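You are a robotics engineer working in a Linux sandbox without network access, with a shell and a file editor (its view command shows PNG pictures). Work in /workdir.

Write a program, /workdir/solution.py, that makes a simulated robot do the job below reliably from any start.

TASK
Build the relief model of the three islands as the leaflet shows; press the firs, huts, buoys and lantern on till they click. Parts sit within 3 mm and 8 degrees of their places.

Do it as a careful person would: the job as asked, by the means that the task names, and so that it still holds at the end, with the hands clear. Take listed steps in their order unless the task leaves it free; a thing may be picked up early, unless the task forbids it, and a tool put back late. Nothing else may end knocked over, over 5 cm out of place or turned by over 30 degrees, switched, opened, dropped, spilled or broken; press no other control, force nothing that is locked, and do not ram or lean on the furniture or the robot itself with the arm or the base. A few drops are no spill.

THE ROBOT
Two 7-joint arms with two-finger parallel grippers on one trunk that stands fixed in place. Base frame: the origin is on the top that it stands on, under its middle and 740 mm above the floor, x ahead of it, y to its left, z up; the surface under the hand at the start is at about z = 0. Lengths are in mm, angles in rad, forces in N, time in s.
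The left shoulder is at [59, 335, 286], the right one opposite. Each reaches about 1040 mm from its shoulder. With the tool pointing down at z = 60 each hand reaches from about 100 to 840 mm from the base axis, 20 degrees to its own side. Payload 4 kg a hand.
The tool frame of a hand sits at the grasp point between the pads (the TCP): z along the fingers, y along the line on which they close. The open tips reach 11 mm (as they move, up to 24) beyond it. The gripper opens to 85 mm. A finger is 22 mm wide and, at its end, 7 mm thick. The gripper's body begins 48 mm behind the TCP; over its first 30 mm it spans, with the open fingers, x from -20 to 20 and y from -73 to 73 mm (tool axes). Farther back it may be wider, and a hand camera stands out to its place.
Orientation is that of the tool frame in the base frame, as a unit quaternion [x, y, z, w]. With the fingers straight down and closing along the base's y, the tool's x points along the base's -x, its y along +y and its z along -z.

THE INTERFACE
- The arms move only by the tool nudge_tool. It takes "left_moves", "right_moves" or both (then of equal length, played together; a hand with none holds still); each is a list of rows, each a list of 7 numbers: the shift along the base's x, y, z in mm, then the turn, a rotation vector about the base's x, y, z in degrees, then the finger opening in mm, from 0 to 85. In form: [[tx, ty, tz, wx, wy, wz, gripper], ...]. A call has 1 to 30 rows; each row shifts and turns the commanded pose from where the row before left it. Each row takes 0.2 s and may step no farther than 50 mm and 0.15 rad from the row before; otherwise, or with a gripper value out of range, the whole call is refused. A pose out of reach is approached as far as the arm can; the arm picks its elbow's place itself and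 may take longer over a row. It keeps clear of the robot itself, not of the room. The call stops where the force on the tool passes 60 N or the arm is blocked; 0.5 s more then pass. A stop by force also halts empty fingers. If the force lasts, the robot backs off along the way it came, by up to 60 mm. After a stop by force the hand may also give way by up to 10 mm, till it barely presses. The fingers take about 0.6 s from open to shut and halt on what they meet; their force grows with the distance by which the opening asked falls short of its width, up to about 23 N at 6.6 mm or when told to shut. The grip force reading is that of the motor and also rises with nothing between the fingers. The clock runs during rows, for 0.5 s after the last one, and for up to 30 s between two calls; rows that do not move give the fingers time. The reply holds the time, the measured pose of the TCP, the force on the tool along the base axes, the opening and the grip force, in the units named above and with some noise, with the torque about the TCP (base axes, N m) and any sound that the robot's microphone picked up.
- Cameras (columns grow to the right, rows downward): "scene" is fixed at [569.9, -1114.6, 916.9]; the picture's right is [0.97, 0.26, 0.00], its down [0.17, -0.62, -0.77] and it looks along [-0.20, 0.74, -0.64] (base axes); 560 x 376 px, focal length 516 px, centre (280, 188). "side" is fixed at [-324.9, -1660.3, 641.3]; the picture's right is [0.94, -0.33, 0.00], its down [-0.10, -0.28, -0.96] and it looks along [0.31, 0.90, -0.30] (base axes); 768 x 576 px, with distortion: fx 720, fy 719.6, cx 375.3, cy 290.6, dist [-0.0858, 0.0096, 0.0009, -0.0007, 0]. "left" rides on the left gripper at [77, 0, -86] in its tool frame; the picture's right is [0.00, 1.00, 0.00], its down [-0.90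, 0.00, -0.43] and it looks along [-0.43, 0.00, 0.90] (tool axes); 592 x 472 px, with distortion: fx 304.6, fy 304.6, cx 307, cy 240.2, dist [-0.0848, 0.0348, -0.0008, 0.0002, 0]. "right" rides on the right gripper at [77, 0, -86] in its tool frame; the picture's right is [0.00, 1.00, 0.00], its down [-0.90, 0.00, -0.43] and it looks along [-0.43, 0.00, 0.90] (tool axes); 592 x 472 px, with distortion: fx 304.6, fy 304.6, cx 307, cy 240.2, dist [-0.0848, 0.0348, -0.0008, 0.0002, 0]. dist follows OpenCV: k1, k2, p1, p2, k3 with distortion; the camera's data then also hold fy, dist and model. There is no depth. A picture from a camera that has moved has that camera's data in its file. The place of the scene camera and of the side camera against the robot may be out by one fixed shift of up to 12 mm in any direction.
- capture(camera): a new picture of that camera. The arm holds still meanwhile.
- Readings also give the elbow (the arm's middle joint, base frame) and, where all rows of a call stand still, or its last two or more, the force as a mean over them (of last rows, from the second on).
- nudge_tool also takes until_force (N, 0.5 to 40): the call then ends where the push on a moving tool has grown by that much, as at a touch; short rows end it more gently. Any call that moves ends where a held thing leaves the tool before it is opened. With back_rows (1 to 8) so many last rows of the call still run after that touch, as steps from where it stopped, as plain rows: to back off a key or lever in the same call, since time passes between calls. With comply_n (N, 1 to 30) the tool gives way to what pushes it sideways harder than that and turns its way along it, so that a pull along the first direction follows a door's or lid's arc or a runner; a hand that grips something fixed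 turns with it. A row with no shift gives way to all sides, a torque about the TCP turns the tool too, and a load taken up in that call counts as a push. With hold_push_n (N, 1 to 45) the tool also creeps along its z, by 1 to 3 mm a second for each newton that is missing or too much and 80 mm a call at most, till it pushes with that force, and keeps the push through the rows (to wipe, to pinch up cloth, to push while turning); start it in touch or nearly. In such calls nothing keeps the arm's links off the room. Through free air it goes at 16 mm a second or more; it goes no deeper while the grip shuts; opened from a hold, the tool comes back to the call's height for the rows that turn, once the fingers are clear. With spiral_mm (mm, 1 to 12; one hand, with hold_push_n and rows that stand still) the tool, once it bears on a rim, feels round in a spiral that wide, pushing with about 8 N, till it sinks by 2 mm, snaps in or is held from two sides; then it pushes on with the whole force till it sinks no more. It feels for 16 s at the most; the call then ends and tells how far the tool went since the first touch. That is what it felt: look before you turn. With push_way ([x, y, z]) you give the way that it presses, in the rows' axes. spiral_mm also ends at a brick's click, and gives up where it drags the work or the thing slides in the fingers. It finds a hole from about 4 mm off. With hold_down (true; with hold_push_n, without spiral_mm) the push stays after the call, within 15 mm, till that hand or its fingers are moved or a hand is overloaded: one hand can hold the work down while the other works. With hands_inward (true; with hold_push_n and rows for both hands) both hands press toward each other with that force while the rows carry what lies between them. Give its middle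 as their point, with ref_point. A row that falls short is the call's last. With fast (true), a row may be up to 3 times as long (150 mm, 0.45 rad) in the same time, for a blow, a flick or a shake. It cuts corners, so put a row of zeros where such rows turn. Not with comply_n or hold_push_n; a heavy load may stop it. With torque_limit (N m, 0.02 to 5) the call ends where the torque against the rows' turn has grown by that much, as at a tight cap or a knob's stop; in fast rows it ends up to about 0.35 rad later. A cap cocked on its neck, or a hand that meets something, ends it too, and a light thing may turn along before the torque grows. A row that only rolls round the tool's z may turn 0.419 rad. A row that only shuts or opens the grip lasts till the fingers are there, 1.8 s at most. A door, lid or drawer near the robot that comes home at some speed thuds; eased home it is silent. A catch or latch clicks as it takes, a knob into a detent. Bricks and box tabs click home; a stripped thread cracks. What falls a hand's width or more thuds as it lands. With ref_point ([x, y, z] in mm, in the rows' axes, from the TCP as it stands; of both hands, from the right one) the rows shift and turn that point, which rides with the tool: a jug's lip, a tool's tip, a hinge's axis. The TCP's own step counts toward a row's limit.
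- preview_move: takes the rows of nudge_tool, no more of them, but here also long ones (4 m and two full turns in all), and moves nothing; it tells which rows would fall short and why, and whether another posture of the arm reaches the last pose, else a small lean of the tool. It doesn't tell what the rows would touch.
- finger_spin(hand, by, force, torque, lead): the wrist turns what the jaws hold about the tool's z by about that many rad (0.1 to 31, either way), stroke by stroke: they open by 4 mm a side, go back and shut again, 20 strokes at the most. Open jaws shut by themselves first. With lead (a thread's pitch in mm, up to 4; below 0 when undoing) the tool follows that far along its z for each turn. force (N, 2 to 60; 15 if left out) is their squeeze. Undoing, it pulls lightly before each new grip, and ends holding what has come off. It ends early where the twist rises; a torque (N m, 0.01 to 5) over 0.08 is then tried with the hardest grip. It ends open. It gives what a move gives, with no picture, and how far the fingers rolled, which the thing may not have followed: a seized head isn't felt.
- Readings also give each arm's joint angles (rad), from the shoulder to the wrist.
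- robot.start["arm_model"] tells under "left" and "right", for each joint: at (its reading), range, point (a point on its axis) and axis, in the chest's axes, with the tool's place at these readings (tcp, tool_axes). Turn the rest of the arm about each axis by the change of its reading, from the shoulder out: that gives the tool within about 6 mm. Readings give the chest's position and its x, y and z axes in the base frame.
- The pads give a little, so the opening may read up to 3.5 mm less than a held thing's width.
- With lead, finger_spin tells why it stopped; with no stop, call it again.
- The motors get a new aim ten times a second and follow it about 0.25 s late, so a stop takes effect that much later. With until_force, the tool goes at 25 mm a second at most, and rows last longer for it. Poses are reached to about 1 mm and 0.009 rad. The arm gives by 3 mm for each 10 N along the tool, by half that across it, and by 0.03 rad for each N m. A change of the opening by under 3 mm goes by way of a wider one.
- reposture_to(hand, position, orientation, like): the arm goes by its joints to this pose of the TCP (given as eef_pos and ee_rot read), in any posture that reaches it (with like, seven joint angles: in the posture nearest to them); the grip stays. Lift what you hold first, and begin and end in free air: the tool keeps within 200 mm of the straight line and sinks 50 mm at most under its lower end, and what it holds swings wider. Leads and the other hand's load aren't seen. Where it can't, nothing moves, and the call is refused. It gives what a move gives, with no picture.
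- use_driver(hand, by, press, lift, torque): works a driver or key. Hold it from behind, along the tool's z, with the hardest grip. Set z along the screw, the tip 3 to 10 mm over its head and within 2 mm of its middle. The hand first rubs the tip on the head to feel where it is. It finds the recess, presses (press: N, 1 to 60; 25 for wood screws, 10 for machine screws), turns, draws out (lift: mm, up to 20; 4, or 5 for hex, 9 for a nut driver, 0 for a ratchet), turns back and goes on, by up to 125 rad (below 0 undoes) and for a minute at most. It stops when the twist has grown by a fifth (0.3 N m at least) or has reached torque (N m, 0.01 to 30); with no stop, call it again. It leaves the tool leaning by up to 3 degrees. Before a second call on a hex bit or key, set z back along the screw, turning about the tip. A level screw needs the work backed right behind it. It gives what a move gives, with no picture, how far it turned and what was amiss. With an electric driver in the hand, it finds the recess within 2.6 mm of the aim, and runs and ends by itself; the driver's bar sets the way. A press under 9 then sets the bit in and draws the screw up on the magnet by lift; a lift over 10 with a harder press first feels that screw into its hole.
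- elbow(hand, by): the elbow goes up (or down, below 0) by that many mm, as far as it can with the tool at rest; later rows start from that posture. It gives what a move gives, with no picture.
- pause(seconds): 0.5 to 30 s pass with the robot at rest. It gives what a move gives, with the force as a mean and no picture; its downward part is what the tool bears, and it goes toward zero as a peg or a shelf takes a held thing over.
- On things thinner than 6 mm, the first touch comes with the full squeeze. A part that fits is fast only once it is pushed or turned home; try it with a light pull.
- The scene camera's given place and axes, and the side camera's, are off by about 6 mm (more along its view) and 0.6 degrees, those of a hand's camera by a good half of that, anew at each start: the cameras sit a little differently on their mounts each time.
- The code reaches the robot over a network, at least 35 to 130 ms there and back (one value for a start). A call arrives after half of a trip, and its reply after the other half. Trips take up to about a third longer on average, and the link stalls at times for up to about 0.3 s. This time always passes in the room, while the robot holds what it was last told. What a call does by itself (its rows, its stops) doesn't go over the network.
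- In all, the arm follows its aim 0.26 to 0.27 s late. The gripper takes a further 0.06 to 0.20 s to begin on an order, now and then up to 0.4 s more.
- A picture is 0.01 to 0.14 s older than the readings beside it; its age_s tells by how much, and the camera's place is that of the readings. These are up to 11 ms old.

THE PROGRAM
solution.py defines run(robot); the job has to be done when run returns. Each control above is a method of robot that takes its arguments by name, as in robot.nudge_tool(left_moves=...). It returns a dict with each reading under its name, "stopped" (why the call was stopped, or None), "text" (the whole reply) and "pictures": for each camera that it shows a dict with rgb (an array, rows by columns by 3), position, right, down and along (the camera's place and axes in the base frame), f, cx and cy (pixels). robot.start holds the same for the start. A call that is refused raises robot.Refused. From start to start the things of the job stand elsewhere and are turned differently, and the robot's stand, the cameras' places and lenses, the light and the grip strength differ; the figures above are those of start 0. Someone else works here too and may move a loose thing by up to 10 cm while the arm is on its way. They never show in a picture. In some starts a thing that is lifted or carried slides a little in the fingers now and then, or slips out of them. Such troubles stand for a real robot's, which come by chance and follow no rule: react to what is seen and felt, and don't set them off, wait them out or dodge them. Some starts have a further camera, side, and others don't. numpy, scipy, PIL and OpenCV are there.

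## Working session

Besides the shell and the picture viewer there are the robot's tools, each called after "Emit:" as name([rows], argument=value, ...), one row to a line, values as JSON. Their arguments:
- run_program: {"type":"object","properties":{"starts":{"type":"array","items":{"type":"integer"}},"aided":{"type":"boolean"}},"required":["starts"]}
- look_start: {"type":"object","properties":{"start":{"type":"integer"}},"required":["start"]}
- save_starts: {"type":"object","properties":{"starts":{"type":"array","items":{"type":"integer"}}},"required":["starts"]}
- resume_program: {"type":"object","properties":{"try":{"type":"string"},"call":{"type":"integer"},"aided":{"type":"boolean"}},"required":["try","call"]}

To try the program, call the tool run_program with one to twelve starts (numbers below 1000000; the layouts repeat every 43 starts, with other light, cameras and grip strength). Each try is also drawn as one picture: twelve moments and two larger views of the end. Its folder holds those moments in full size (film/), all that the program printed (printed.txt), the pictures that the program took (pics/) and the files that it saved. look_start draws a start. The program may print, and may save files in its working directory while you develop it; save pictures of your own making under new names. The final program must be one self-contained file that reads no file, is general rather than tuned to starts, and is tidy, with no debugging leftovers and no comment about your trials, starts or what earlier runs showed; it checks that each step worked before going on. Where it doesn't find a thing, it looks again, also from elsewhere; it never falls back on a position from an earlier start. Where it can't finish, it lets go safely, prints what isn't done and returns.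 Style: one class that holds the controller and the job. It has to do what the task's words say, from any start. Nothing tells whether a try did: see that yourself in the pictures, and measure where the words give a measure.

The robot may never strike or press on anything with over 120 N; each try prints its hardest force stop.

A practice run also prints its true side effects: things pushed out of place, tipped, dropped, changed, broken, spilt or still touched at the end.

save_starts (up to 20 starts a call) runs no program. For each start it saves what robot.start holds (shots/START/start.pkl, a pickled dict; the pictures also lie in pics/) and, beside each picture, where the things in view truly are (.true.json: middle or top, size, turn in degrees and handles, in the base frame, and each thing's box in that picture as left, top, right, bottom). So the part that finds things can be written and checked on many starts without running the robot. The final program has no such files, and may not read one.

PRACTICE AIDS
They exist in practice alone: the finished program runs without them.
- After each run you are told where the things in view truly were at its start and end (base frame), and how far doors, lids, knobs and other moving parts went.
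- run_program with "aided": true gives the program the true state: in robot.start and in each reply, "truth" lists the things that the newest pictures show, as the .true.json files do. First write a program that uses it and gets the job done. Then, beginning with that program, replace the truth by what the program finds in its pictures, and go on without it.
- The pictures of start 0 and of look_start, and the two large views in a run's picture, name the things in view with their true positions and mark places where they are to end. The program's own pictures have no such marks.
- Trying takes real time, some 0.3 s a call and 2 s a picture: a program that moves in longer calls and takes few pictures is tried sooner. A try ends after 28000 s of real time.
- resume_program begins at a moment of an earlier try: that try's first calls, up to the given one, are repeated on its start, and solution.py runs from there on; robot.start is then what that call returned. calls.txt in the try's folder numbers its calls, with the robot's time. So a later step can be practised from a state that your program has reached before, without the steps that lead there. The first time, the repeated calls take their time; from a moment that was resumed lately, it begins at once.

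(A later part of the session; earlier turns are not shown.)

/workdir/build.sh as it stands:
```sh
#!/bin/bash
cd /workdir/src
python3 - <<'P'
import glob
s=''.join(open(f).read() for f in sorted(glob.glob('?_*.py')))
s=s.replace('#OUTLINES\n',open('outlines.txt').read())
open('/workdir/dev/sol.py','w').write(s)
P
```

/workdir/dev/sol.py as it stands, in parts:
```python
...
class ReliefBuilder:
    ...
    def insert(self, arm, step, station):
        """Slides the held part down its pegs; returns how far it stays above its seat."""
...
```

```bash
cd /workdir && sed -n 330,620p src/g_builder.py
```

```text
        for heading in (0, 120, 240):
            view = self.look_at(self.board[:3, 3], 380, self.calibrated_arms(), heading)
            if view and self.track_board(view):
                return

    def calibrated_arms(self):
        return [arm for arm in self.arms if arm.calibrated]

    def calibrate(self, arm):
        """Finds how the hand's camera sits, from views of the board from several sides."""
        loose = (5, 5, 4, 0.6, 0.6, 2)
        sightings = []
        first = heading_of(self.tool(arm))
        for turn, reach in ((0, 370), (90, 290), (180, 330), (270, 270), (45, 300), (225, 350),
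                            (135, 380), (315, 340)):
            view = self.look_at(self.board[:3, 3], reach, [arm], first + turn)
            if view is None:
                continue
            match = self.match_board(view, self.board, loose, (10, 6, 4, 2.5, 2))
            if match.score < 0.5:
                match = self.match_board(view, find_board(view, self.board_shape)[1], loose,
                                         (16, 10, 6, 4, 2.5, 2))
            if match.score < 0.5:
                continue
            self.board = frame(match.pose[:3, 3] * (1, 1, 0), heading_of(match.pose))
            sightings = sightings[-3:] + [(view, match.edges)]
            if len(sightings) == 4:
                views, edges = zip(*sightings)
                board, mount, error = solve_mount(edges, self.board, arm.mount)
                if error < 0.5:
                    self.board, arm.mount, arm.calibrated = board, mount, True
                    for view in views:
                        view.pose = view.tool @ mount
                        self.take_stock(view)
                    return
        raise RuntimeError(f'the {arm.hand} camera could not be calibrated')

    # ------------------------------------------------------------ the loose parts

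    def is_on_board(self, point):
        return (np.abs(apply(inverse(self.board), point)[:2]) < np.array(BOARD_SIZE) / 2).all()

    def note_part(self, match, quality, astray=False):
        """Lists a part, unless a better sighting claims its place.

        A part is astray if it doesn't stand upright on the table.
        """
        found = Record(kind=match.shape.kind, shape=match.shape, pose=match.pose, astray=astray,
                       middle=apply(match.pose, match.shape.middle), quality=quality)
        rivals = [part for part in self.parts if overlap(part, found)
                  and (part.shape.key == found.shape.key or not (part.astray or astray))]
        if all(quality > part.quality for part in rivals):
            self.drop_parts(rivals)
            self.parts.append(found)

    def drop_parts(self, parts):
        self.last_seen.update((part.kind, part.middle) for part in parts)
        self.parts = [part for part in self.parts if not any(part is other for other in parts)]

    def take_stock(self, view, least=0.5):
        """Updates the list of upright parts and the map of the bare table from a view."""
        self.drop_parts([part for part in self.parts if is_gone(view, part.shape, part.pose)])
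        matches = [fit_resting(view, part.shape, part.pose) for part in self.parts
                   if not part.astray and in_sight(view, part.shape, part.pose)]
        explained = covered(view, [(self.board_shape, self.board)] + [
            (match.shape, match.pose) for match in matches if match.score > 0.75]).hidden
        wanted = dict.fromkeys(step.kind for step in self.steps if not step.done)
        matches += detect(view, [self.shapes[kind] for kind in wanted], explained)
        for match in matches:
            quality = (match.score * min(match.share / 0.7, 1)
                       - np.linalg.norm(match.middle - view.pose[:3, 3]) / 2500)
            if (match.score > least and quality > 0.4 and not self.is_on_board(match.middle)
                    and table_around(view, match) > 0.4):
                self.note_part(match, quality)
        self.bare |= bare_table(view, covered(view, self.known_things()).hidden > view.hidden)
        self.unknown = None

    def survey(self):
        """Looks over the table around the board."""
        for y, x in ((-320, 140), (-320, 460), (0, 460), (320, 460), (320, 140), (0, 100)):
            view = self.look_at(np.array([x, self.board[1, 3] + y, 0]), 390)
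            if view:
                self.take_stock(view)

    def parts_for(self, step):
        """The surest parts of the step's kind, as many as are needed, and how many are missing."""
        needed = sum(other.kind == step.kind and not other.done for other in self.steps)
        parts = sorted((part for part in self.parts if part.kind == step.kind),
                       key=lambda part: -part.quality)[:needed]
        return parts, needed - len(parts)

    def examine(self, step, spot):
        """Looks at a spot from three sides, and lists the step's part if it lies there anyhow."""
        shape, views = self.shapes[step.kind], []
        first = heading_of(self.tool(self.working))
        for turn, reach in product((0, 120, 240), (190 + shape.size / 3, 280, 340)):
            if len(views) <= turn // 120:
                view = self.look_at(spot, reach, self.calibrated_arms(), first + turn, slant=0.45)
                views += [view] if view else []
        if len(views) < 2:
            return
        match = locate(views, shape, self.known_things(), spot)
        self.debug('examine', spot, match.score, match.share, match.middle, tilt_of(match.pose))
        if match.score > 0.45:
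            astray = tilt_of(match.pose) > 8 or match.middle[2] > shape.middle[2] + 3
            if not astray:
                match.pose = (frame(match.middle * (1, 1, 0), heading_of(match.pose))
                              @ frame(-shape.middle * (1, 1, 0)))
            self.note_part(match, 1.0, astray)

    def search(self, step):
        """Looks for a missing part from ever more places, first where it was last seen."""
        around = self.last_seen.get(step.kind, self.board[:3, 3]) * (1, 1, 0)
        spots = lattice((60, 300, 540), self.board[1, 3] + np.arange(-600, 601, 240), 0)
        spots = sorted(spots.reshape(-1, 3), key=lambda spot: np.linalg.norm(spot - around))
        open_table = ndimage.uniform_filter(self.bare.astype(float), 15)
        examined, missing = [], self.parts_for(step)[1]
        for number, spot in enumerate([around] * 3 + spots):
            view = self.look_at(spot, 320, heading=heading_of(self.tool(self.working)) + 120 * (0 < number < 3))
            if view is None:
                continue
            if self.working.calibrated and self.is_on_board(spot):
                self.track_board(view)
            self.take_stock(view, least=0.75)
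            for stray in sorted(strays(view, self.shapes[step.kind], self.known_things()),
                                key=lambda stray: np.linalg.norm(stray - around)):
                if (self.parts_for(step)[1] >= missing and at_cell(open_table, stray) > 0.5
                        and all(np.linalg.norm(stray - other) > 35 for other in examined)):
                    examined.append(stray)
                    self.examine(step, stray)
            if self.parts_for(step)[1] < missing:
                return

    # ------------------------------------------------------------ planning

    def reachable(self, arm, tools, rise, room, slack):
        """The numbers of the tool poses that the arm reaches, with its postures higher by rise."""
        numbers = [number for number, tool in enumerate(tools) if may_reach(arm, tool, 2 * slack)]
        if not numbers:
            return []
        joints, solved = solve_joints(arm, [shifted(tools[number], height * UP)
                                            for height in (0, rise) for number in numbers])
        solved &= self.link_gaps(arm, joints, room) > 5 + slack
        solved &= np.abs(joints[:, 6]) < arm.limits[6, 1] - 0.05 * slack
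        return [(numbers[k], joints[len(numbers) + k])
                for k in np.flatnonzero(solved.reshape(2, -1).all(0))]

    def station(self, arm, poses, grasp, room, rise, roll, costs=None, slack=3.0):
        """Of the poses of a part, the one where the arm best holds it with the grasp, or None.

        The arm also has to reach the pose that is higher by rise. It should roll its wrist little
        from the angle roll, and avoid the poses at which it has had setbacks.
        """
        tools = [pose @ grasp.pose for pose in poses]
        options = []
        for number, joints in self.reachable(arm, tools, rise, room, slack):
            tool = tools[number]
            cost = 0.25 * abs(joints[6] - roll) + (costs[number] if costs else 0)
            for other in arm.shunned:
                if distance(tool, other) < 40 and tool[:3, 2] @ other[:3, 2] > 0.98:
                    cost += 4 if angle_between(tool, other) < 30 else 2
            options.append(Record(pose=poses[number], tool=tool, above=shifted(tool, rise * UP),
                                  joints=joints, cost=cost))
        best = None
        for option in sorted(options, key=lambda option: option.cost):
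            if best and option.cost >= best.cost:
                break
            for spare, cramped in ((16, 0), (9, 1.5)):
                opening = min(grasp.width + spare, WIDE_OPEN)
                hulls = [gripper_hull(round(width)) for width in (opening, grasp.width)]
                gap = self.hand_gap(option.tool, hulls, room, standing=True)
                cost = option.cost + cramped + max(slack + 6 - gap, 0) / 2
                if gap > slack and (best is None or cost < best.cost):
                    best = Record(**{**vars(option), 'cost': cost, 'opening': opening})
        return best

    def seat_station(self, arm, step, grasp, room, roll, slack=3.0):
        """The station that seats the step's part, with the camera over the board if it can be."""
        seat = self.board @ step.seat
        seats = turned_copies(seat) if self.shapes[step.kind].turned else [seat]
        costs = [distance(pose @ grasp.pose @ CAMERA_IN_TOOL, shifted(self.board, 150 * UP)) / 100
                 for pose in seats]
        return self.station(arm, seats, grasp, room, step.entry + CLEARING, roll, costs, slack)

    def seaters(self, step):
        """The arms and grasps that can seat the step's part, and their stations, the best first."""
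        for grasp, arm in product(self.grasps[step.kind], self.arms):
            room = self.room_for(arm, planned=True)
            station = self.seat_station(arm, step, grasp, room, self.joints(arm)[6])
            if station:
                yield arm, grasp, station

    def free_places(self, step, near):
        """Upright poses on the bare table, with costs; low where a hand can take the part home."""
        shape = self.shapes[step.kind]
        free = self.bare.astype(np.uint8)
        for thing, pose in self.known_things():
            corners = (apply(pose, thing.vertices) - TABLE[0, 0])[:, :2] / CELL
            cv2.fillConvexPoly(free, cv2.convexHull(corners.round().astype(np.int32)), 0)
        room = ndimage.distance_transform_edt(free)[::3, ::3].ravel() * CELL
        spots = TABLE[::3, ::3].reshape(-1, 3)
        crowding = np.maximum(shape.size / 2 + 50 - room, 0)
        spot_costs = crowding / 12 + np.linalg.norm(spots - near, axis=1) / 200
        spot_costs[(crowding > 42) | (spots[:, 0] < 60)] = np.inf
        poses, costs = [], []
        while len(poses) < 400 and spot_costs.min() < np.inf:
            best = spots[spot_costs.argmin()]
            poses += [frame(best, yaw) @ frame(-shape.middle * (1, 1, 0))
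                      for yaw in range(0, 360, 30)]
            costs += [spot_costs.min()] * 12
            spot_costs[np.linalg.norm(spots - best, axis=1) < 65] = np.inf
        handy = np.zeros(len(poses), bool)
        for arm, grasp, _ in islice(self.seaters(step), 6):
            room, tools = self.room_for(arm, planned=True), [pose @ grasp.pose for pose in poses]
            for number, _ in self.reachable(arm, tools, HOVER, room, slack=8):
                hulls = [gripper_hull(round(grasp.width + 9))]
                handy[number] |= self.hand_gap(tools[number], hulls, room, standing=True) > 8
        if shape.turned:
            handy = handy.reshape(-1, 12).any(1).repeat(12)
        costs = np.array(costs) + 8 * ~handy
        return [Record(pose=poses[k], cost=costs[k]) for k in np.argsort(costs, kind='stable')[:180]]

    def free_station(self, arm, shape, grasp, places, room, roll):
        """The best station at which to let the part go on one of the free places, or None."""
        best = None
        for cost, release in sorted(releases(shape, grasp), key=lambda option: option[0]):
            if best and cost + places[0].cost >= best.cost:
                break
            station = self.station(arm, [place.pose @ release for place in places], grasp, room,
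                                   CLEARING, roll, [cost + place.cost for place in places], slack=6)
            if station and (best is None or station.cost < best.cost):
                best = station
        return best

    def plan(self, part, grasps, find_station):
        """The best way for one hand to take the part to a station, or None."""
        upright = part.shape.turned and not part.astray
        sources = turned_copies(part.pose) if upright else [part.pose]
        best = None
        for arm in sorted(self.arms, key=lambda arm: arm is not self.working):
            room, trials = self.room_for(arm, part, planned=True), 0
            change = 0 if arm is self.working else 1.2 if arm.calibrated else 2
            for grasp in grasps:
                if best and change + grasp.outlook >= best.cost:
                    break
                take = self.station(arm, sources, grasp, room, HOVER, self.joints(arm)[6])
                put = take and find_station(arm, grasp, room, take.joints[6])
                cost = change + grasp.cost + take.cost + put.cost if put else np.inf
                if put and (best is None or cost < best.cost):
                    best = Record(arm=arm, part=part, grasp=grasp, take=take, put=put, cost=cost)
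                trials += bool(put)
                if trials == 8:
                    break
        return best

    def choose(self, step):
        """Plans how to take the next part for the step: one that is astray, else the nearest.

        If no hand can bring a part straight to its seat, the plan takes it to a free place.
        """
        parts = sorted(self.parts_for(step)[0], key=lambda part: (
            not part.astray, distance(part.pose, self.working.aim)))
        for part in parts:
            plan = not part.astray and self.plan(
                part, self.grasps[step.kind],
                lambda arm, *terms: self.seat_station(arm, step, *terms))
            if plan:
                return Record(**vars(plan), direct=True)
            places = self.free_places(step, part.middle)
            for loose in (True,) if part.astray else (False, True):
                grasps = loose_grasps(part.shape, part.pose) if loose else self.grasps[step.kind]
                plan = self.plan(part, grasps, lambda arm, grasp, *terms: self.free_station(
                    arm, part.shape, grasp, places, *terms))
                if plan:
                    return Record(**vars(plan), direct=False)
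        self.drop_parts(parts[:1])
        raise RuntimeError(f'no hand can take the {step.kind}')

    # ------------------------------------------------------------ handling parts

    def approach(self, step):
        """Brings an open hand over a part for the step, and returns the plan made from there."""
        plan = self.choose(step)
        for _ in range(4):
            arm, part = plan.arm, plan.part
            arm.errand = plan.take.tool
            if not arm.calibrated:
                self.calibrate(arm)
                plan = self.choose(step)
                continue
            self.work_with(arm)
```

```bash
cd /workdir && sed -n 620,900p src/g_builder.py
```

```text
            self.work_with(arm)
            self.grip(arm, plan.take.opening)
            self.travel(arm, plan.take.above, plan.take.joints)
            view = self.look(arm)
            match = fit_resting(view, part.shape, part.pose)
            self.debug('confirm', match.score, match.share, match.middle - part.middle)
            self.drop_parts([part])
            if match.score > (0.35 if part.quality == 1 else 0.6):
                self.note_part(match, max(part.quality, 0.95), part.astray)
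            self.take_stock(view, least=0.7)
            if not any(other.kind == part.kind and distance(other.pose, part.pose) < 20
                       for other in self.parts):
                arm.errand = None
                raise RuntimeError(f'the {step.kind} is not where it was seen')
            plan = self.choose(step)
            if plan.arm is arm and self.is_near(arm, plan.take.above):
                return plan
        raise RuntimeError(f'the hand did not get over the {step.kind}')

    def is_near(self, arm, pose):
        return distance(pose, arm.aim) < 15 and angle_between(pose, arm.aim) < 20

    def pick(self, plan):
        """Takes the part up, and notes how it sits in the fingers."""
        arm, part, take = plan.arm, plan.part, plan.take
        self.grip(arm, take.opening)
        across = take.tool[:3, 1]
        way = unit(UP - across[2] * across)
        way *= np.ptp(apply(part.pose, part.shape.vertices) @ way).clip(0, 45) + 4
        self.jump(arm, shifted(take.tool, way), take.joints)
        self.advance(arm, -way, 4)
        if self.tool(arm)[2, 3] > take.tool[2, 3] + 2.5:
            self.glide(arm, shifted(arm.aim, way), step=8)
            self.drop_parts([part])
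            raise RuntimeError(f'the fingers met something beside the {part.kind}')
        self.grip(arm, 0)
        self.drop_parts([part])
        tool, width = self.tool(arm), self.width(arm)
        self.debug('pick', (tool - take.tool)[:3, 3], width - plan.grasp.width)
        if not -5 - 0.15 * width * part.astray < width - plan.grasp.width < 4:
            raise RuntimeError(f'the fingers did not close on the {part.kind}')
        off_centre = (inverse(tool) @ take.tool)[1, 3] * tool[:3, 1]
        arm.load = make_load(part.shape, inverse(tool) @ shifted(take.pose, -off_centre), width)
        if not self.advance(arm, 12 * UP, 10):
            arm.load = None
            raise RuntimeError(f'the {part.kind} is caught on something')

    def check_grip(self, arm, view):
        """Finds how the held part sits in the fingers now; it may have slid or tipped in them."""
        shape, pose = arm.load.shape, view.tool @ arm.load.pose
        level = (1, 0.5, 0.01, 0.01, 0.01, 0.01 if shape.turned else 3)
        match = fit([view], shape, pose, level, (8, 5, 3, 2), frame(yaw=heading_of(view.tool))[:3, :3])
        starts = [match.pose]
        if match.score < 0.7:
            pads = view.tool @ frame((0, 0, finger_tip(arm.load.width) - 4))
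            starts += [shifted(pads @ twist((0, 0, 0, 0, pitch, 0)) @ inverse(pads) @ pose, -sink * UP)
                       for pitch in (0, -8, 8, -18, 18) for sink in (0, 4)]
        slid = best_of(fit([view], shape, start, (2, 0.5, 3, 1, 8, 3), (12, 8, 5, 3, 2),
                           view.tool[:3, :3]) for start in starts)
        self.debug('grip', match.score, (match.pose - pose)[:3, 3] @ view.tool[:3, :3], slid.score, (slid.pose - pose)[:3, 3] @ view.tool[:3, :3], angle_between(slid.pose, match.pose), self.width(arm) - arm.load.width)
        if slid.score > match.score + 0.05 and (abs((slid.pose - match.pose)[2, 3]) > 2.2
                                                or angle_between(slid.pose, match.pose) > 3.5):
            match = slid
            self.debug('SLID')
        if match.score < 0.4:
            arm.errand = None
            raise RuntimeError(f'the {shape.kind} sits badly in the fingers')
        arm.load = make_load(shape, inverse(view.tool) @ match.pose, self.width(arm))

    def held(self, arm):
        """The grasp that the hand has on its load."""
        return Record(pose=inverse(arm.load.pose), width=arm.load.width)

    def line_up(self, arm, step):
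        """Brings the held part over its pegs; returns the station that seats it."""
        for looks in range(5):
            station = self.seat_station(arm, step, self.held(arm), self.room_for(arm),
                                        self.joints(arm)[6], slack=0)
            if station is None:
                raise RuntimeError(f'the {step.kind} cannot be put on with this grip')
            arm.errand = station.tool
            if looks and self.is_near(arm, station.above):
                return station
            self.carry(arm, station)
            view = self.look(arm)
            self.check_grip(arm, view)
            if not self.track_board(covered(view, [(arm.load.shape, view.tool @ arm.load.pose)])):
                self.put_down(arm, step)
                self.find_board_again()
                raise RuntimeError('the board is not where it was')
        raise RuntimeError(f'the {step.kind} could not be lined up')

    def insert(self, arm, step, station):
        """Slides the held part down its pegs; returns how far it stays above its seat."""
        self.jump(arm, shifted(station.tool, (step.entry + 3) * UP), station.joints)
        self.sounds = ''
        for _ in range(4):
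            depth = max(arm.aim[2, 3] - station.tool[2, 3], 0) + 4
            self.advance(arm, -depth * UP, 8 if step.clicks else 5)
            left = self.tool(arm)[2, 3] - station.tool[2, 3]
            self.debug('low', left, (self.tool(arm) - station.tool)[:2, 3], np.array(self.reading[arm.hand + '_ft_force']), self.sounds)
            if left < 1.5 or 'snap' in self.sounds:
                break
            self.push_down(arm, 10, spiral_mm=4)
            self.debug('spiral', self.tool(arm)[:3, 3] - station.tool[:3, 3], self.reading['stopped'][20:70] if self.reading['stopped'] else '')
        if step.clicks and 'snap' not in self.sounds and left < 3:
            self.push_down(arm, 12)
            self.debug('push', self.tool(arm)[:3, 3] - station.tool[:3, 3], self.sounds)
        return self.tool(arm)[2, 3] - station.tool[2, 3]

    def let_go(self, arm, opening, way):
        """Opens the fingers and draws the hand back by way, then up."""
        self.last_seen[arm.load.kind], arm.load = arm.aim[:3, 3], None
        self.grip(arm, opening)
        clear = shifted(arm.aim, way)
        self.follow(arm, between(arm.aim, clear, 4) + between(clear, shifted(clear, 50 * UP), 15))

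    def height_seen(self, view, step):
        """How far above its seat the view shows the step's part; None if it isn't on its pegs."""
        shape = self.shapes[step.kind]
        self.track_board(covered(view, [(shape, self.board @ step.seat)]))
        seat = self.board @ step.seat
        spread = (0.3, 0.3, 4, 0.5, 0.5 if shape.turned else 2, 0.5)
        match = best_of(fit([view], shape, shifted(seat, rise * UP), spread, axes=seat[:3, :3])
                        for rise in np.arange(0, step.entry + 1, 6))
        self.debug('seen', match.score, match.share, (match.pose - seat)[:3, 3])
        height = match.middle[2] - apply(seat, shape.middle)[2]
        return height if match.score > 0.45 and height > -5 else None

    def press_home(self, arm, step, station):
        """Pushes the part down with the finger tips on its top."""
        shape = self.shapes[step.kind]
        self.grip(arm, max(0.45 * (shape.high[1] - shape.low[1]), 8))
        start = shape.high[2] + min(step.entry, 20)
        self.jump(arm, shifted(station.tool, start * UP), station.joints)
        self.advance(arm, -start * UP, 6)
        self.push_down(arm, 16)
        self.debug('press', self.tool(arm)[:3, 3] - station.tool[:3, 3], self.sounds)
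        self.glide(arm, shifted(station.tool, (step.entry + 65) * UP))
        self.grip(arm, station.opening)

    def see_home(self, arm, step, station):
        """Checks that the part sits on its seat, and has clicked if it should; else presses it."""
        for presses in range(4):
            height = self.height_seen(self.look(arm), step)
            if height is None:
                raise RuntimeError(f'the {step.kind} is not on its pegs')
            clicked = self.sounds.rfind('snap') > self.sounds.rfind('pop')
            if height < 3 and (clicked or presses > 1 or not step.clicks):
                step.done = True
                return
            self.press_home(arm, step, station)
        raise RuntimeError(f'the {step.kind} does not go home')

    def put_on(self, arm, step):
        """Slides the held part onto its pegs and lets go."""
        for _ in range(2):
            station = self.line_up(arm, step)
            left = self.insert(arm, step, station)
            if left < step.entry - 4:
                self.let_go(arm, station.opening, (step.entry + 10 - left) * UP)
                return self.see_home(arm, step, station)
            self.glide(arm, station.above, step=8)
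        raise RuntimeError(f'the {step.kind} did not go on its pegs')

    def put_down(self, arm, step):
        """Sets the held part on a free place of the table."""
        shape = arm.load.shape
        station = self.free_station(arm, shape, self.held(arm), self.free_places(step, arm.aim[:3, 3]),
                                    self.room_for(arm), self.joints(arm)[6])
        if station is None:
            raise RuntimeError(f'there is no room to put the {shape.kind} down')
        self.debug('put down', station.cost, station.pose[:3, 3], tilt_of(station.pose), 180 - tilt_of(station.tool))
        arm.errand = station.tool
        self.carry(arm, station)
        self.advance(arm, -(CLEARING + 3) * UP, 3)
        self.glide(arm, shifted(arm.aim, UP))
        self.let_go(arm, station.opening, -25 * unit(station.tool[:3, 2] - UP))
        if tilt_of(station.pose) < 25:
            place = frame(station.pose[:3, 3] * (1, 1, 0), heading_of(station.pose))
            self.note_part(Record(shape=shape, pose=place), 0.4)

    def free_hand(self, step):
        """Gets the hand empty and clear of things, as it may not be after a setback."""
        arm = self.working
        if arm.load:
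            self.advance(arm, 12 * UP, 10)
            self.put_down(arm, step)
        elif self.hand_gap(arm.aim, self.hulls(arm), self.room_for(arm)) < 35 or not arm.opening:
            self.grip(arm, arm.opening or self.width(arm) + 9)
            self.advance(arm, max(85 - lowest_point(self.hulls(arm), arm.aim), 10) * UP, 10)

    def finish_on_pegs(self, step):
        """Sees the step's part home if it has landed on its pegs; tells whether it has."""
        seat = self.board @ step.seat
        for part in self.parts_for(step)[0]:
            offset = inverse(seat) @ part.pose
            if (np.linalg.norm(offset[:2, 3]) < 4 and offset[2, 3] < step.entry - 1
                    and (tilt_of(offset) if part.shape.turned else angle_between(seat, part.pose)) < 12):
                for arm, _, station in self.seaters(step):
                    if not arm.calibrated:
                        self.calibrate(arm)
                    self.work_with(arm)
                    self.grip(arm, station.opening)
                    self.travel(arm, shifted(station.tool, (step.entry + 65) * UP), station.joints)
                    self.drop_parts([part])
                    self.sounds = ''
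                    self.see_home(arm, step, station)
                    return True
        return False

    # ------------------------------------------------------------ the job

    def attempt(self, step):
        """Brings a part to its seat, or at least to a better place."""
        self.free_hand(step)
        if self.parts_for(step)[1]:
            self.search(step)
        if not self.parts_for(step)[0]:
            step.misses += 1
            raise RuntimeError(f'the {step.kind} was not found')
        if not self.finish_on_pegs(step):
            plan = self.approach(step)
            self.debug('plan', plan.arm.hand, plan.direct, plan.cost, plan.grasp.pose[:3, 3], 180 - tilt_of(plan.take.tool), 180 - tilt_of(plan.grasp.pose), plan.part.middle, plan.part.quality)
            self.pick(plan)
            if plan.direct:
                self.put_on(plan.arm, step)
            else:
                self.put_down(plan.arm, step)

    def do_step(self, step):
        for _ in range(ATTEMPTS):
            if step.done or step.misses > 1:
                return
            try:
                self.attempt(step)
            except self.setbacks as setback:
                print(f'Setback: {setback}.', self.reading['clock'], self.robot.n)
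                for arm in self.arms:
                    arm.shunned += [] if arm.errand is None else [arm.errand]
            for arm in self.arms:
                arm.errand = None

    def debug(self, *items):
        print('   ', *(f'{item:.2f}' if isinstance(item, float) else np.round(item, 1) if isinstance(item, np.ndarray) else item for item in items), file=self.robot.trace)

    def build(self):
        self.locate_board()
        self.calibrate(min(self.arms, key=lambda arm: np.linalg.norm(arm.base - self.board[:3, 3])))
        self.survey()
        for number, step in enumerate(self.steps):
            self.debug('STEP', step.kind, self.reading['clock'], self.robot.n)
            if all(other.done for other in self.steps[:number] if other.site == step.site):
                self.do_step(step)
        self.free_hand(step)
        for arm in self.arms:
            self.park(arm)
        print('Not done:', [step.kind for step in self.steps if not step.done])


def run(robot):
    ReliefBuilder(robot).build()
```

```bash
cd /workdir && ./build.sh && python3 -c "
import sys; sys.path.insert(0,'dev'); import sol, devrun; print('ok')"
```

```text
ok
```

Emit:
run_program(starts=[0,1,2,3,4,5,6,7])

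```text
start 0: the program ran to its end; ended at 4433 s after 1156 calls; force stops 0; side effects: none; picture: runs/014_start0/film.png
truly, at the start (base frame, mm): blue sea board middle [295.0, -132.0, 52.0], turned -91.0 degrees; long sand layer middle [247.0, -394.0, 6.0], turned -85.0 degrees; long meadow layer middle [457.0, -125.0, 6.0], turned -87.0 degrees; long forest layer middle [133.0, 38.0, 6.0], turned -138.0 degrees; long hilltop layer middle [412.0, 180.0, 6.0], turned -4.0 degrees; round sand layer middle [286.0, 107.0, 6.0], turned -150.0 degrees; round meadow layer middle [88.0, -206.0, 6.0], turned -112.0 degrees; round rock layer middle [451.0, -293.0, 6.0], turned -77.0 degrees; oval sand layer middle [456.0, 53.0, 6.0], turned -84.0 degrees; oval meadow layer middle [446.0, -487.0, 6.0], turned -140.0 degrees; lighthouse tower middle [138.0, -370.0, 22.0], turned -104.0 degrees; orange model boat middle [306.0, 299.0, 10.0], turned 165.0 degrees; purple model boat middle [86.0, 160.0, 10.0], turned -105.0 degrees; model fir middle [332.0, -450.0, 19.0], turned -133.0 degrees; model fir middle [211.0, 235.0, 19.0], turned -165.0 degrees; model fir middle [355.0, -382.0, 19.0], turned 135.0 degrees
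truly, at the end (base frame, mm): blue sea board middle [294.0, -134.0, 52.0], turned -87.0 degrees; long sand layer middle [339.0, -93.0, 24.0], turned -76.0 degrees; long meadow layer middle [339.0, -94.0, 35.0], turned -77.0 degrees; long forest layer middle [334.0, -77.0, 46.0], turned -77.0 degrees; long hilltop layer middle [335.0, -76.0, 57.0], turned -76.0 degrees; round sand layer middle [287.0, -222.0, 24.0], turned -24.0 degrees; round meadow layer middle [289.0, -223.0, 35.0], turned -24.0 degrees; round rock layer middle [289.0, -223.0, 46.0], turned -25.0 degrees; oval sand layer middle [240.0, -69.0, 24.0], turned -94.0 degrees; oval meadow layer middle [240.0, -70.0, 35.0], turned -94.0 degrees; lighthouse tower middle [298.0, -227.0, 73.0], turned 116.0 degrees; orange model boat middle [230.0, -166.0, 28.0], turned -75.0 degrees; purple model boat middle [370.0, -227.0, 28.0], turned 85.0 degrees; model fir middle [339.0, -94.0, 82.0], turned -53.0 degrees; model fir middle [331.0, -59.0, 82.0], turned -70.0 degrees; model fir middle [350.0, -138.0, 59.0], turned -20.0 degrees
32 setbacks; Not done: [] real 7031 cpu 3270

start 1: the program ran to its end; ended at 3320 s after 885 calls; force stops 0; side effects: none; picture: runs/014_start1/film.png
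truly, at the start (base frame, mm): blue sea board middle [344.0, -30.0, 52.0], turned -91.0 degrees; long sand layer middle [312.0, -413.0, 6.0], turned -4.0 degrees; long meadow layer middle [489.0, -31.0, 6.0], turned -91.0 degrees; long forest layer middle [315.0, 160.0, 6.0], turned 175.0 degrees; long hilltop layer middle [504.0, 382.0, 6.0], turned 34.0 degrees; round sand layer middle [80.0, 207.0, 6.0], turned 27.0 degrees; round meadow layer middle [304.0, -253.0, 6.0], turned -98.0 degrees; round rock layer middle [551.0, -265.0, 6.0], turned -6.0 degrees; oval sand layer middle [487.0, 133.0, 6.0], turned -94.0 degrees; oval meadow layer middle [485.0, -169.0, 6.0], turned -94.0 degrees; lighthouse tower middle [191.0, -402.0, 22.0], turned -12.0 degrees; orange model boat middle [490.0, 224.0, 10.0], turned -19.0 degrees; purple model boat middle [224.0, 160.0, 10.0], turned 57.0 degrees; model fir middle [402.0, -243.0, 19.0], turned -150.0 degrees; model fir middle [190.0, 282.0, 19.0], turned 130.0 degrees; model fir middle [532.0, -409.0, 19.0], turned 43.0 degrees
truly, at the end (base frame, mm): blue sea board middle [344.0, -30.0, 52.0], turned -92.0 degrees; long sand layer middle [392.0, 6.0, 24.0], turned -82.0 degrees; long meadow layer middle [392.0, 6.0, 35.0], turned -81.0 degrees; long forest layer middle [390.0, 23.0, 46.0], turned -82.0 degrees; long hilltop layer middle [389.0, 24.0, 57.0], turned -82.0 degrees; round sand layer middle [80.0, 207.0, 6.0], turned 27.0 degrees; round meadow layer middle [304.0, -253.0, 6.0], turned -98.0 degrees; round rock layer middle [551.0, -265.0, 6.0], turned -6.0 degrees; oval sand layer middle [296.0, 39.0, 24.0], turned -100.0 degrees; oval meadow layer middle [459.0, -87.0, 6.0], turned -86.0 degrees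; lighthouse tower middle [191.0, -402.0, 22.0], turned -12.0 degrees; orange model boat middle [278.0, -57.0, 28.0], turned -80.0 degrees; purple model boat middle [411.0, -130.0, 28.0], turned 81.0 degrees; model fir middle [399.0, -40.0, 59.0], turned 175.0 degrees; model fir middle [392.0, 6.0, 82.0], turned 39.0 degrees; model fir middle [387.0, 41.0, 82.0], turned 171.0 degrees
48 setbacks; Not done: ['round sand', 'oval meadow', 'round meadow', 'round rock', 'tower', 'lantern', 'hut', 'hut'] real 4739 cpu 1878

start 2: the program ran to its end; ended at 1635 s after 518 calls; force stops 0; side effects: none; picture: runs/014_start2/film.png
truly, at the start (base frame, mm): blue sea board middle [345.0, -204.0, 52.0], turned -90.0 degrees; long sand layer middle [282.0, -657.0, 6.0], turned -35.0 degrees; long meadow layer middle [491.0, -217.0, 6.0], turned -92.0 degrees; long forest layer middle [531.0, 80.0, 6.0], turned -9.0 degrees; long hilltop layer middle [135.0, 135.0, 6.0], turned -100.0 degrees; round sand layer middle [346.0, 51.0, 6.0], turned 179.0 degrees; round meadow layer middle [261.0, -524.0, 6.0], turned 15.0 degrees; round rock layer middle [464.0, -496.0, 6.0], turned 143.0 degrees; oval sand layer middle [487.0, -47.0, 6.0], turned -87.0 degrees; oval meadow layer middle [232.0, -409.0, 6.0], turned -173.0 degrees; lighthouse tower middle [391.0, -392.0, 22.0], turned 151.0 degrees; orange model boat middle [158.0, -282.0, 10.0], turned 153.0 degrees; purple model boat middle [211.0, -41.0, 10.0], turned 84.0 degrees; model fir middle [382.0, -524.0, 19.0], turned 129.0 degrees; model fir middle [249.0, 90.0, 19.0], turned 106.0 degrees; model fir middle [408.0, -624.0, 19.0], turned -93.0 degrees
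truly, at the end (base frame, mm): blue sea board middle [351.0, -185.0, 52.0], turned -89.0 degrees; long sand layer middle [397.0, -145.0, 24.0], turned -79.0 degrees; long meadow layer middle [397.0, -147.0, 35.0], turned -79.0 degrees; long forest layer middle [394.0, -129.0, 46.0], turned -79.0 degrees; long hilltop layer middle [393.0, -129.0, 57.0], turned -79.0 degrees; round sand layer middle [341.0, -273.0, 24.0], turned -26.0 degrees; round meadow layer middle [342.0, -273.0, 35.0], turned -26.0 degrees; round rock layer middle [342.0, -274.0, 46.0], turned -26.0 degrees; oval sand layer middle [299.0, -118.0, 24.0], turned -97.0 degrees; oval meadow layer middle [300.0, -118.0, 35.0], turned -97.0 degrees; lighthouse tower middle [350.0, -278.0, 73.0], turned 172.0 degrees; orange model boat middle [158.0, -282.0, 10.0], turned 153.0 degrees; purple model boat middle [423.0, -281.0, 28.0], turned 83.0 degrees; model fir middle [406.0, -192.0, 59.0], turned -172.0 degrees; model fir middle [397.0, -147.0, 82.0], turned 100.0 degrees; model fir middle [390.0, -111.0, 82.0], turned 81.0 degrees
15 setbacks; Not done: ['orange boat'] real 2195 cpu 525

start 3: the program ran to its end; ended at 3257 s after 1014 calls; force stops 0; side effects: none; picture: runs/014_start3/film.png
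truly, at the start (base frame, mm): blue sea board middle [338.0, -226.0, 52.0], turned -90.0 degrees; long sand layer middle [326.0, -546.0, 6.0], turned 179.0 degrees; long meadow layer middle [480.0, -218.0, 6.0], turned -89.0 degrees; long forest layer middle [100.0, -12.0, 6.0], turned 115.0 degrees; long hilltop layer middle [358.0, 34.0, 6.0], turned 90.0 degrees; round sand layer middle [155.0, 150.0, 6.0], turned -29.0 degrees; round meadow layer middle [333.0, -451.0, 6.0], turned -107.0 degrees; round rock layer middle [443.0, -461.0, 6.0], turned 2.0 degrees; oval sand layer middle [484.0, -73.0, 6.0], turned -93.0 degrees; oval meadow layer middle [480.0, -368.0, 6.0], turned -89.0 degrees; lighthouse tower middle [134.0, -449.0, 22.0], turned -72.0 degrees; orange model boat middle [542.0, 55.0, 10.0], turned 154.0 degrees; purple model boat middle [265.0, 94.0, 10.0], turned -46.0 degrees; model fir middle [560.0, -508.0, 19.0], turned -174.0 degrees; model fir middle [382.0, -51.0, 19.0], turned -52.0 degrees; model fir middle [243.0, -489.0, 19.0], turned 86.0 degrees
truly, at the end (base frame, mm): blue sea board middle [322.0, -233.0, 52.0], turned -91.0 degrees; long sand layer middle [370.0, -196.0, 24.0], turned -81.0 degrees; long meadow layer middle [370.0, -197.0, 35.0], turned -81.0 degrees; long forest layer middle [367.0, -180.0, 46.0], turned -81.0 degrees; long hilltop layer middle [367.0, -178.0, 57.0], turned -81.0 degrees; round sand layer middle [309.0, -320.0, 24.0], turned -29.0 degrees; round meadow layer middle [310.0, -321.0, 35.0], turned -29.0 degrees; round rock layer middle [310.0, -321.0, 46.0], turned -28.0 degrees; oval sand layer middle [274.0, -164.0, 24.0], turned -99.0 degrees; oval meadow layer middle [274.0, -165.0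, 35.0], turned -100.0 degrees; lighthouse tower middle [318.0, -326.0, 73.0], turned 159.0 degrees; orange model boat middle [256.0, -261.0, 28.0], turned -79.0 degrees; purple model boat middle [390.0, -332.0, 28.0], turned 81.0 degrees; model fir middle [542.0, -435.0, 9.0], turned -156.0 degrees; model fir middle [370.0, -197.0, 82.0], turned 36.0 degrees; model fir middle [377.0, -242.0, 59.0], turned 144.0 degrees
12 setbacks; Not done: ['fir', 'hut'] real 3498 cpu 751

start 4: the program ran to its end; ended at 1204 s after 412 calls; force stops 0; side effects: none; picture: runs/014_start4/film.png
truly, at the start (base frame, mm): blue sea board middle [332.0, -120.0, 52.0], turned -90.0 degrees; long sand layer middle [240.0, -376.0, 6.0], turned -90.0 degrees; long meadow layer middle [488.0, -113.0, 6.0], turned -88.0 degrees; long forest layer middle [177.0, 69.0, 6.0], turned 111.0 degrees; long hilltop layer middle [156.0, -116.0, 6.0], turned -73.0 degrees; round sand layer middle [509.0, 234.0, 6.0], turned 21.0 degrees; round meadow layer middle [381.0, -377.0, 6.0], turned 159.0 degrees; round rock layer middle [500.0, -260.0, 6.0], turned -95.0 degrees; oval sand layer middle [481.0, 37.0, 6.0], turned -96.0 degrees; oval meadow layer middle [518.0, -420.0, 6.0], turned 158.0 degrees; lighthouse tower middle [259.0, -521.0, 22.0], turned -125.0 degrees; orange model boat middle [347.0, 89.0, 10.0], turned 3.0 degrees; purple model boat middle [193.0, 155.0, 10.0], turned -7.0 degrees; model fir middle [160.0, -224.0, 19.0], turned 4.0 degrees; model fir middle [188.0, -22.0, 19.0], turned 59.0 degrees; model fir middle [182.0, -430.0, 19.0], turned -119.0 degrees
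truly, at the end (base frame, mm): blue sea board middle [323.0, -112.0, 52.0], turned -89.0 degrees; long sand layer middle [370.0, -74.0, 24.0], turned -79.0 degrees; long meadow layer middle [370.0, -75.0, 35.0], turned -79.0 degrees; long forest layer middle [367.0, -58.0, 46.0], turned -79.0 degrees; long hilltop layer middle [366.0, -57.0, 57.0], turned -79.0 degrees; round sand layer middle [313.0, -200.0, 24.0], turned -27.0 degrees; round meadow layer middle [313.0, -201.0, 35.0], turned -27.0 degrees; round rock layer middle [314.0, -202.0, 46.0], turned -27.0 degrees; oval sand layer middle [273.0, -45.0, 24.0], turned -97.0 degrees; oval meadow layer middle [273.0, -46.0, 35.0], turned -97.0 degrees; lighthouse tower middle [322.0, -206.0, 73.0], turned 112.0 degrees; orange model boat middle [258.0, -142.0, 28.0], turned -77.0 degrees; purple model boat middle [395.0, -209.0, 28.0], turned 83.0 degrees; model fir middle [378.0, -120.0, 59.0], turned 57.0 degrees; model fir middle [370.0, -75.0, 82.0], turned 88.0 degrees; model fir middle [363.0, -39.0, 82.0], turned -153.0 degrees
4 setbacks; Not done: [] real 1508 cpu 252

start 5: the program ran to its end; ended at 1271 s after 443 calls; force stops 0; side effects: none; picture: runs/014_start5/film.png
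truly, at the start (base frame, mm): blue sea board middle [322.0, -219.0, 52.0], turned -93.0 degrees; long sand layer middle [163.0, -597.0, 6.0], turned -99.0 degrees; long meadow layer middle [475.0, -227.0, 6.0], turned -82.0 degrees; long forest layer middle [97.0, -107.0, 6.0], turned 81.0 degrees; long hilltop layer middle [213.0, 208.0, 6.0], turned 173.0 degrees; round sand layer middle [195.0, 93.0, 6.0], turned -78.0 degrees; round meadow layer middle [512.0, -511.0, 6.0], turned -160.0 degrees; round rock layer middle [251.0, -592.0, 6.0], turned -116.0 degrees; oval sand layer middle [349.0, 10.0, 6.0], turned -123.0 degrees; oval meadow layer middle [466.0, -409.0, 6.0], turned -90.0 degrees; lighthouse tower middle [343.0, -443.0, 22.0], turned -129.0 degrees; orange model boat middle [170.0, -206.0, 10.0], turned 132.0 degrees; purple model boat middle [389.0, 108.0, 10.0], turned 173.0 degrees; model fir middle [174.0, -398.0, 19.0], turned 125.0 degrees; model fir middle [589.0, 76.0, 19.0], turned -50.0 degrees; model fir middle [287.0, -408.0, 19.0], turned 142.0 degrees
truly, at the end (base frame, mm): blue sea board middle [332.0, -214.0, 52.0], turned -94.0 degrees; long sand layer middle [382.0, -180.0, 24.0], turned -84.0 degrees; long meadow layer middle [382.0, -181.0, 35.0], turned -84.0 degrees; long forest layer middle [380.0, -163.0, 46.0], turned -84.0 degrees; long hilltop layer middle [380.0, -163.0, 57.0], turned -84.0 degrees; round sand layer middle [314.0, -301.0, 24.0], turned -32.0 degrees; round meadow layer middle [314.0, -302.0, 35.0], turned -32.0 degrees; round rock layer middle [316.0, -302.0, 46.0], turned -32.0 degrees; oval sand layer middle [287.0, -143.0, 24.0], turned -102.0 degrees; oval meadow layer middle [288.0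, -143.0, 35.0], turned -102.0 degrees; lighthouse tower middle [323.0, -307.0, 73.0], turned -138.0 degrees; orange model boat middle [265.0, -239.0, 28.0], turned -82.0 degrees; purple model boat middle [395.0, -317.0, 28.0], turned 78.0 degrees; model fir middle [382.0, -181.0, 82.0], turned 9.0 degrees; model fir middle [378.0, -145.0, 82.0], turned -45.0 degrees; model fir middle [387.0, -226.0, 59.0], turned -140.0 degrees
3 setbacks; Not done: [] real 1650 cpu 310

start 6: the program ran to its end; ended at 2050 s after 675 calls; force stops 0; side effects: none; picture: runs/014_start6/film.png
truly, at the start (base frame, mm): blue sea board middle [330.0, -104.0, 52.0], turned -88.0 degrees; long sand layer middle [532.0, -426.0, 6.0], turned -3.0 degrees; long meadow layer middle [486.0, -130.0, 6.0], turned -97.0 degrees; long forest layer middle [300.0, 263.0, 6.0], turned -16.0 degrees; long hilltop layer middle [313.0, 173.0, 6.0], turned -3.0 degrees; round sand layer middle [169.0, 112.0, 6.0], turned -14.0 degrees; round meadow layer middle [328.0, -333.0, 6.0], turned -123.0 degrees; round rock layer middle [418.0, -330.0, 6.0], turned 83.0 degrees; oval sand layer middle [484.0, 63.0, 6.0], turned -81.0 degrees; oval meadow layer middle [494.0, -279.0, 6.0], turned -91.0 degrees; lighthouse tower middle [146.0, -350.0, 22.0], turned 90.0 degrees; orange model boat middle [401.0, 180.0, 10.0], turned -128.0 degrees; purple model boat middle [378.0, 94.0, 10.0], turned 138.0 degrees; model fir middle [563.0, -300.0, 19.0], turned 6.0 degrees; model fir middle [513.0, 213.0, 19.0], turned 176.0 degrees; model fir middle [390.0, -478.0, 19.0], turned -73.0 degrees
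truly, at the end (base frame, mm): blue sea board middle [348.0, -109.0, 52.0], turned -79.0 degrees; long sand layer middle [386.0, -62.0, 24.0], turned -69.0 degrees; long meadow layer middle [387.0, -63.0, 35.0], turned -68.0 degrees; long forest layer middle [381.0, -47.0, 46.0], turned -69.0 degrees; long hilltop layer middle [380.0, -46.0, 57.0], turned -69.0 degrees; round sand layer middle [353.0, -197.0, 24.0], turned -18.0 degrees; round meadow layer middle [354.0, -197.0, 35.0], turned -17.0 degrees; round rock layer middle [355.0, -197.0, 46.0], turned -17.0 degrees; oval sand layer middle [285.0, -51.0, 24.0], turned -87.0 degrees; oval meadow layer middle [286.0, -52.0, 35.0], turned -87.0 degrees; lighthouse tower middle [363.0, -200.0, 73.0], turned 111.0 degrees; orange model boat middle [289.0, -149.0, 28.0], turned -67.0 degrees; purple model boat middle [436.0, -191.0, 28.0], turned 92.0 degrees; model fir middle [403.0, -106.0, 59.0], turned 37.0 degrees; model fir middle [387.0, -63.0, 82.0], turned 135.0 degrees; model fir middle [378.0, -485.0, 8.0], turned -35.0 degrees
10 setbacks; Not done: ['fir'] real 2624 cpu 492

start 7: the program ran to its end; ended at 2390 s after 616 calls; force stops 0; side effects: none; picture: runs/014_start7/film.png
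truly, at the start (base frame, mm): blue sea board middle [314.0, -530.0, 52.0], turned -93.0 degrees; long sand layer middle [246.0, -786.0, 6.0], turned -84.0 degrees; long meadow layer middle [520.0, -870.0, 6.0], turned -3.0 degrees; long forest layer middle [155.0, -547.0, 6.0], turned 111.0 degrees; long hilltop layer middle [575.0, -227.0, 6.0], turned -107.0 degrees; round sand layer middle [232.0, -136.0, 6.0], turned -143.0 degrees; round meadow layer middle [105.0, -728.0, 6.0], turned 110.0 degrees; round rock layer middle [408.0, -756.0, 6.0], turned -22.0 degrees; oval sand layer middle [462.0, -376.0, 6.0], turned -84.0 degrees; oval meadow layer middle [476.0, -658.0, 6.0], turned -71.0 degrees; lighthouse tower middle [312.0, -820.0, 22.0], turned -7.0 degrees; orange model boat middle [283.0, -329.0, 10.0], turned 144.0 degrees; purple model boat middle [36.0, -131.0, 10.0], turned 104.0 degrees; model fir middle [327.0, -708.0, 19.0], turned -102.0 degrees; model fir middle [250.0, -233.0, 19.0], turned -104.0 degrees; model fir middle [78.0, -829.0, 19.0], turned 77.0 degrees
truly, at the end (base frame, mm): blue sea board middle [208.0, -626.0, 52.0], turned -122.0 degrees; long sand layer middle [268.0, -618.0, 24.0], turned -112.0 degrees; long meadow layer middle [267.0, -619.0, 35.0], turned -112.0 degrees; long forest layer middle [127.0, -536.0, 6.0], turned 62.0 degrees; long hilltop layer middle [575.0, -227.0, 6.0], turned -107.0 degrees; round sand layer middle [151.0, -694.0, 24.0], turned -60.0 degrees; round meadow layer middle [152.0, -695.0, 35.0], turned -58.0 degrees; round rock layer middle [408.0, -756.0, 6.0], turned -22.0 degrees; oval sand layer middle [201.0, -542.0, 24.0], turned -130.0 degrees; oval meadow layer middle [201.0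, -543.0, 35.0], turned -130.0 degrees; lighthouse tower middle [312.0, -820.0, 22.0], turned -7.0 degrees; orange model boat middle [136.0, -616.0, 28.0], turned -110.0 degrees; purple model boat middle [36.0, -131.0, 10.0], turned 104.0 degrees; model fir middle [291.0, -736.0, 8.0], turned -59.0 degrees; model fir middle [250.0, -233.0, 19.0], turned -104.0 degrees; model fir middle [78.0, -829.0, 19.0], turned 77.0 degrees
45 setbacks; Not done: ['round meadow', 'round rock', 'long forest', 'long hilltop', 'tower', 'lantern', 'fir', 'fir', 'fir', 'purple boat'] real 3726 cpu 1316
```

```bash
cd /workdir && for s in 2 4 5; do echo "=== $s"; grep -E "Setback|STEP|put down|examine|SLID|press|spiral" runs/014_start$s/trace.txt | cut -c1-170; done
```

```text
=== 2
    STEP long sand 81.50 23
    STEP oval sand 131.70 39
    STEP round sand 162.20 53
    spiral [-9.9  2.5 69.1] 
    spiral [-9.7 10.  55.1] 
    spiral [-4.2 17.4 46.7] 
    spiral [ 7.9 20.1 35.4] 
    STEP long meadow 325.80 89
    STEP oval meadow 360.40 103
    STEP round meadow 413.00 123
    STEP round rock 455.80 138
    STEP long forest 499.80 153
Setback: the long forest sits badly in the fingers. 525.3 162
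    put down 1.29 [3.597e+02 5.570e+01 1.000e-01] 0.00 0.16
    STEP long hilltop 580.60 181
    STEP tower 612.80 195
    STEP lantern 644.70 209
    STEP fir 681.00 223
    STEP fir 715.10 236
    STEP fir 747.50 250
    STEP hut 811.90 267
    STEP hut 852.60 283
    STEP yellow buoy 904.50 302
    STEP red buoy 942.40 317
    put down 0.45 [ 150. -185.    0.] 0.00 29.76
    STEP purple boat 1057.90 357
    STEP orange boat 1098.70 373
Setback: the orange boat is not where it was seen. 1154.0 386
Setback: the orange boat is not where it was seen. 1194.7 396
Setback: the orange boat is not where it was seen. 1237.4 406
Setback: the orange boat is not where it was seen. 1278.4 416
Setback: the orange boat is not where it was seen. 1315.0 426
Setback: the orange boat is not where it was seen. 1353.5 436
Setback: the orange boat is not where it was seen. 1388.9 446
Setback: the orange boat is not where it was seen. 1426.2 456
Setback: the orange boat is not where it was seen. 1460.2 466
Setback: the orange boat is not where it was seen. 1495.5 476
Setback: the orange boat is not where it was seen. 1529.9 486
Setback: the orange boat is not where it was seen. 1564.2 496
Setback: the orange boat is not where it was seen. 1599.2 506
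Setback: the orange boat is not where it was seen. 1621.9 513
=== 4
    STEP long sand 86.70 26
Setback: the long sand sits badly in the fingers. 166.1 49
    put down 5.19 [360.3 288.5   0. ] 0.00 0.16
Setback: the long sand sits badly in the fingers. 209.1 63
    put down 5.74 [360.3 288.5   1. ] 0.00 0.16
    spiral [-9.1  5.2 -1.1] 
    STEP oval sand 286.60 84
    STEP round sand 317.40 98
    STEP long meadow 365.10 113
    STEP oval meadow 398.00 127
    STEP round meadow 448.60 146
    STEP round rock 499.30 161
    STEP long forest 535.90 175
    STEP long hilltop 577.20 189
    STEP tower 622.30 208
    spiral [ 7.4 -2.7 -0.6] ght hand): it sank and bears again, or is held fro
    STEP lantern 697.60 230
    STEP fir 730.70 244
    STEP fir 782.70 264
    STEP fir 815.10 278
Setback: the left arm has no clear way. 841.1 286
    put down 0.74 [ 270. -395.    0.] 0.00 15.06
    STEP hut 916.50 307
    STEP hut 945.50 321
    STEP yellow buoy 980.20 337
Setback: the left arm has no clear way. 982.6 338
    STEP red buoy 1027.90 354
    STEP purple boat 1086.20 373
    spiral [-3.9  5.8  1.2] 
    STEP orange boat 1151.50 392
=== 5
    STEP long sand 71.40 24
    STEP oval sand 118.50 40
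    STEP round sand 152.50 54
    STEP long meadow 202.60 67
Setback: the fingers did not close on the long meadow. 215.1 73
    STEP oval meadow 258.60 92
    STEP round meadow 291.10 106
    STEP round rock 341.20 122
    STEP long forest 382.50 136
    STEP long hilltop 471.60 165
    spiral [-3.6  0.3 -0.2] ght hand): it sank and bears again, or is held fro
Setback: the long hilltop is not on its pegs. 541.5 189
    examine [ 368.9 -157.6   18. ] 0.76 1.00 [ 365.2 -167.    57.3] 1.33
    put down 1.11 [315.   25.1   0. ] 0.00 1.21
    spiral [-0.   0.3 -0.2] ft hand): it sank and bears again, or is held from
    STEP tower 703.80 232
    spiral [ 1.4 -2.5 -0.7] ght hand): it sank and bears again, or is held fro
    STEP lantern 763.90 253
    STEP fir 804.00 267
    STEP fir 840.50 281
    STEP fir 885.00 298
    STEP hut 933.60 318
    STEP hut 964.40 333
    STEP yellow buoy 1008.50 351
    STEP red buoy 1055.30 368
    SLID
Setback: the red buoy cannot be put on with this grip. 1088.5 379
    put down 2.95 [ 315.  -425.     3.9] 0.00 2.05
    SLID
    STEP purple boat 1151.00 399
    STEP orange boat 1198.30 417
```

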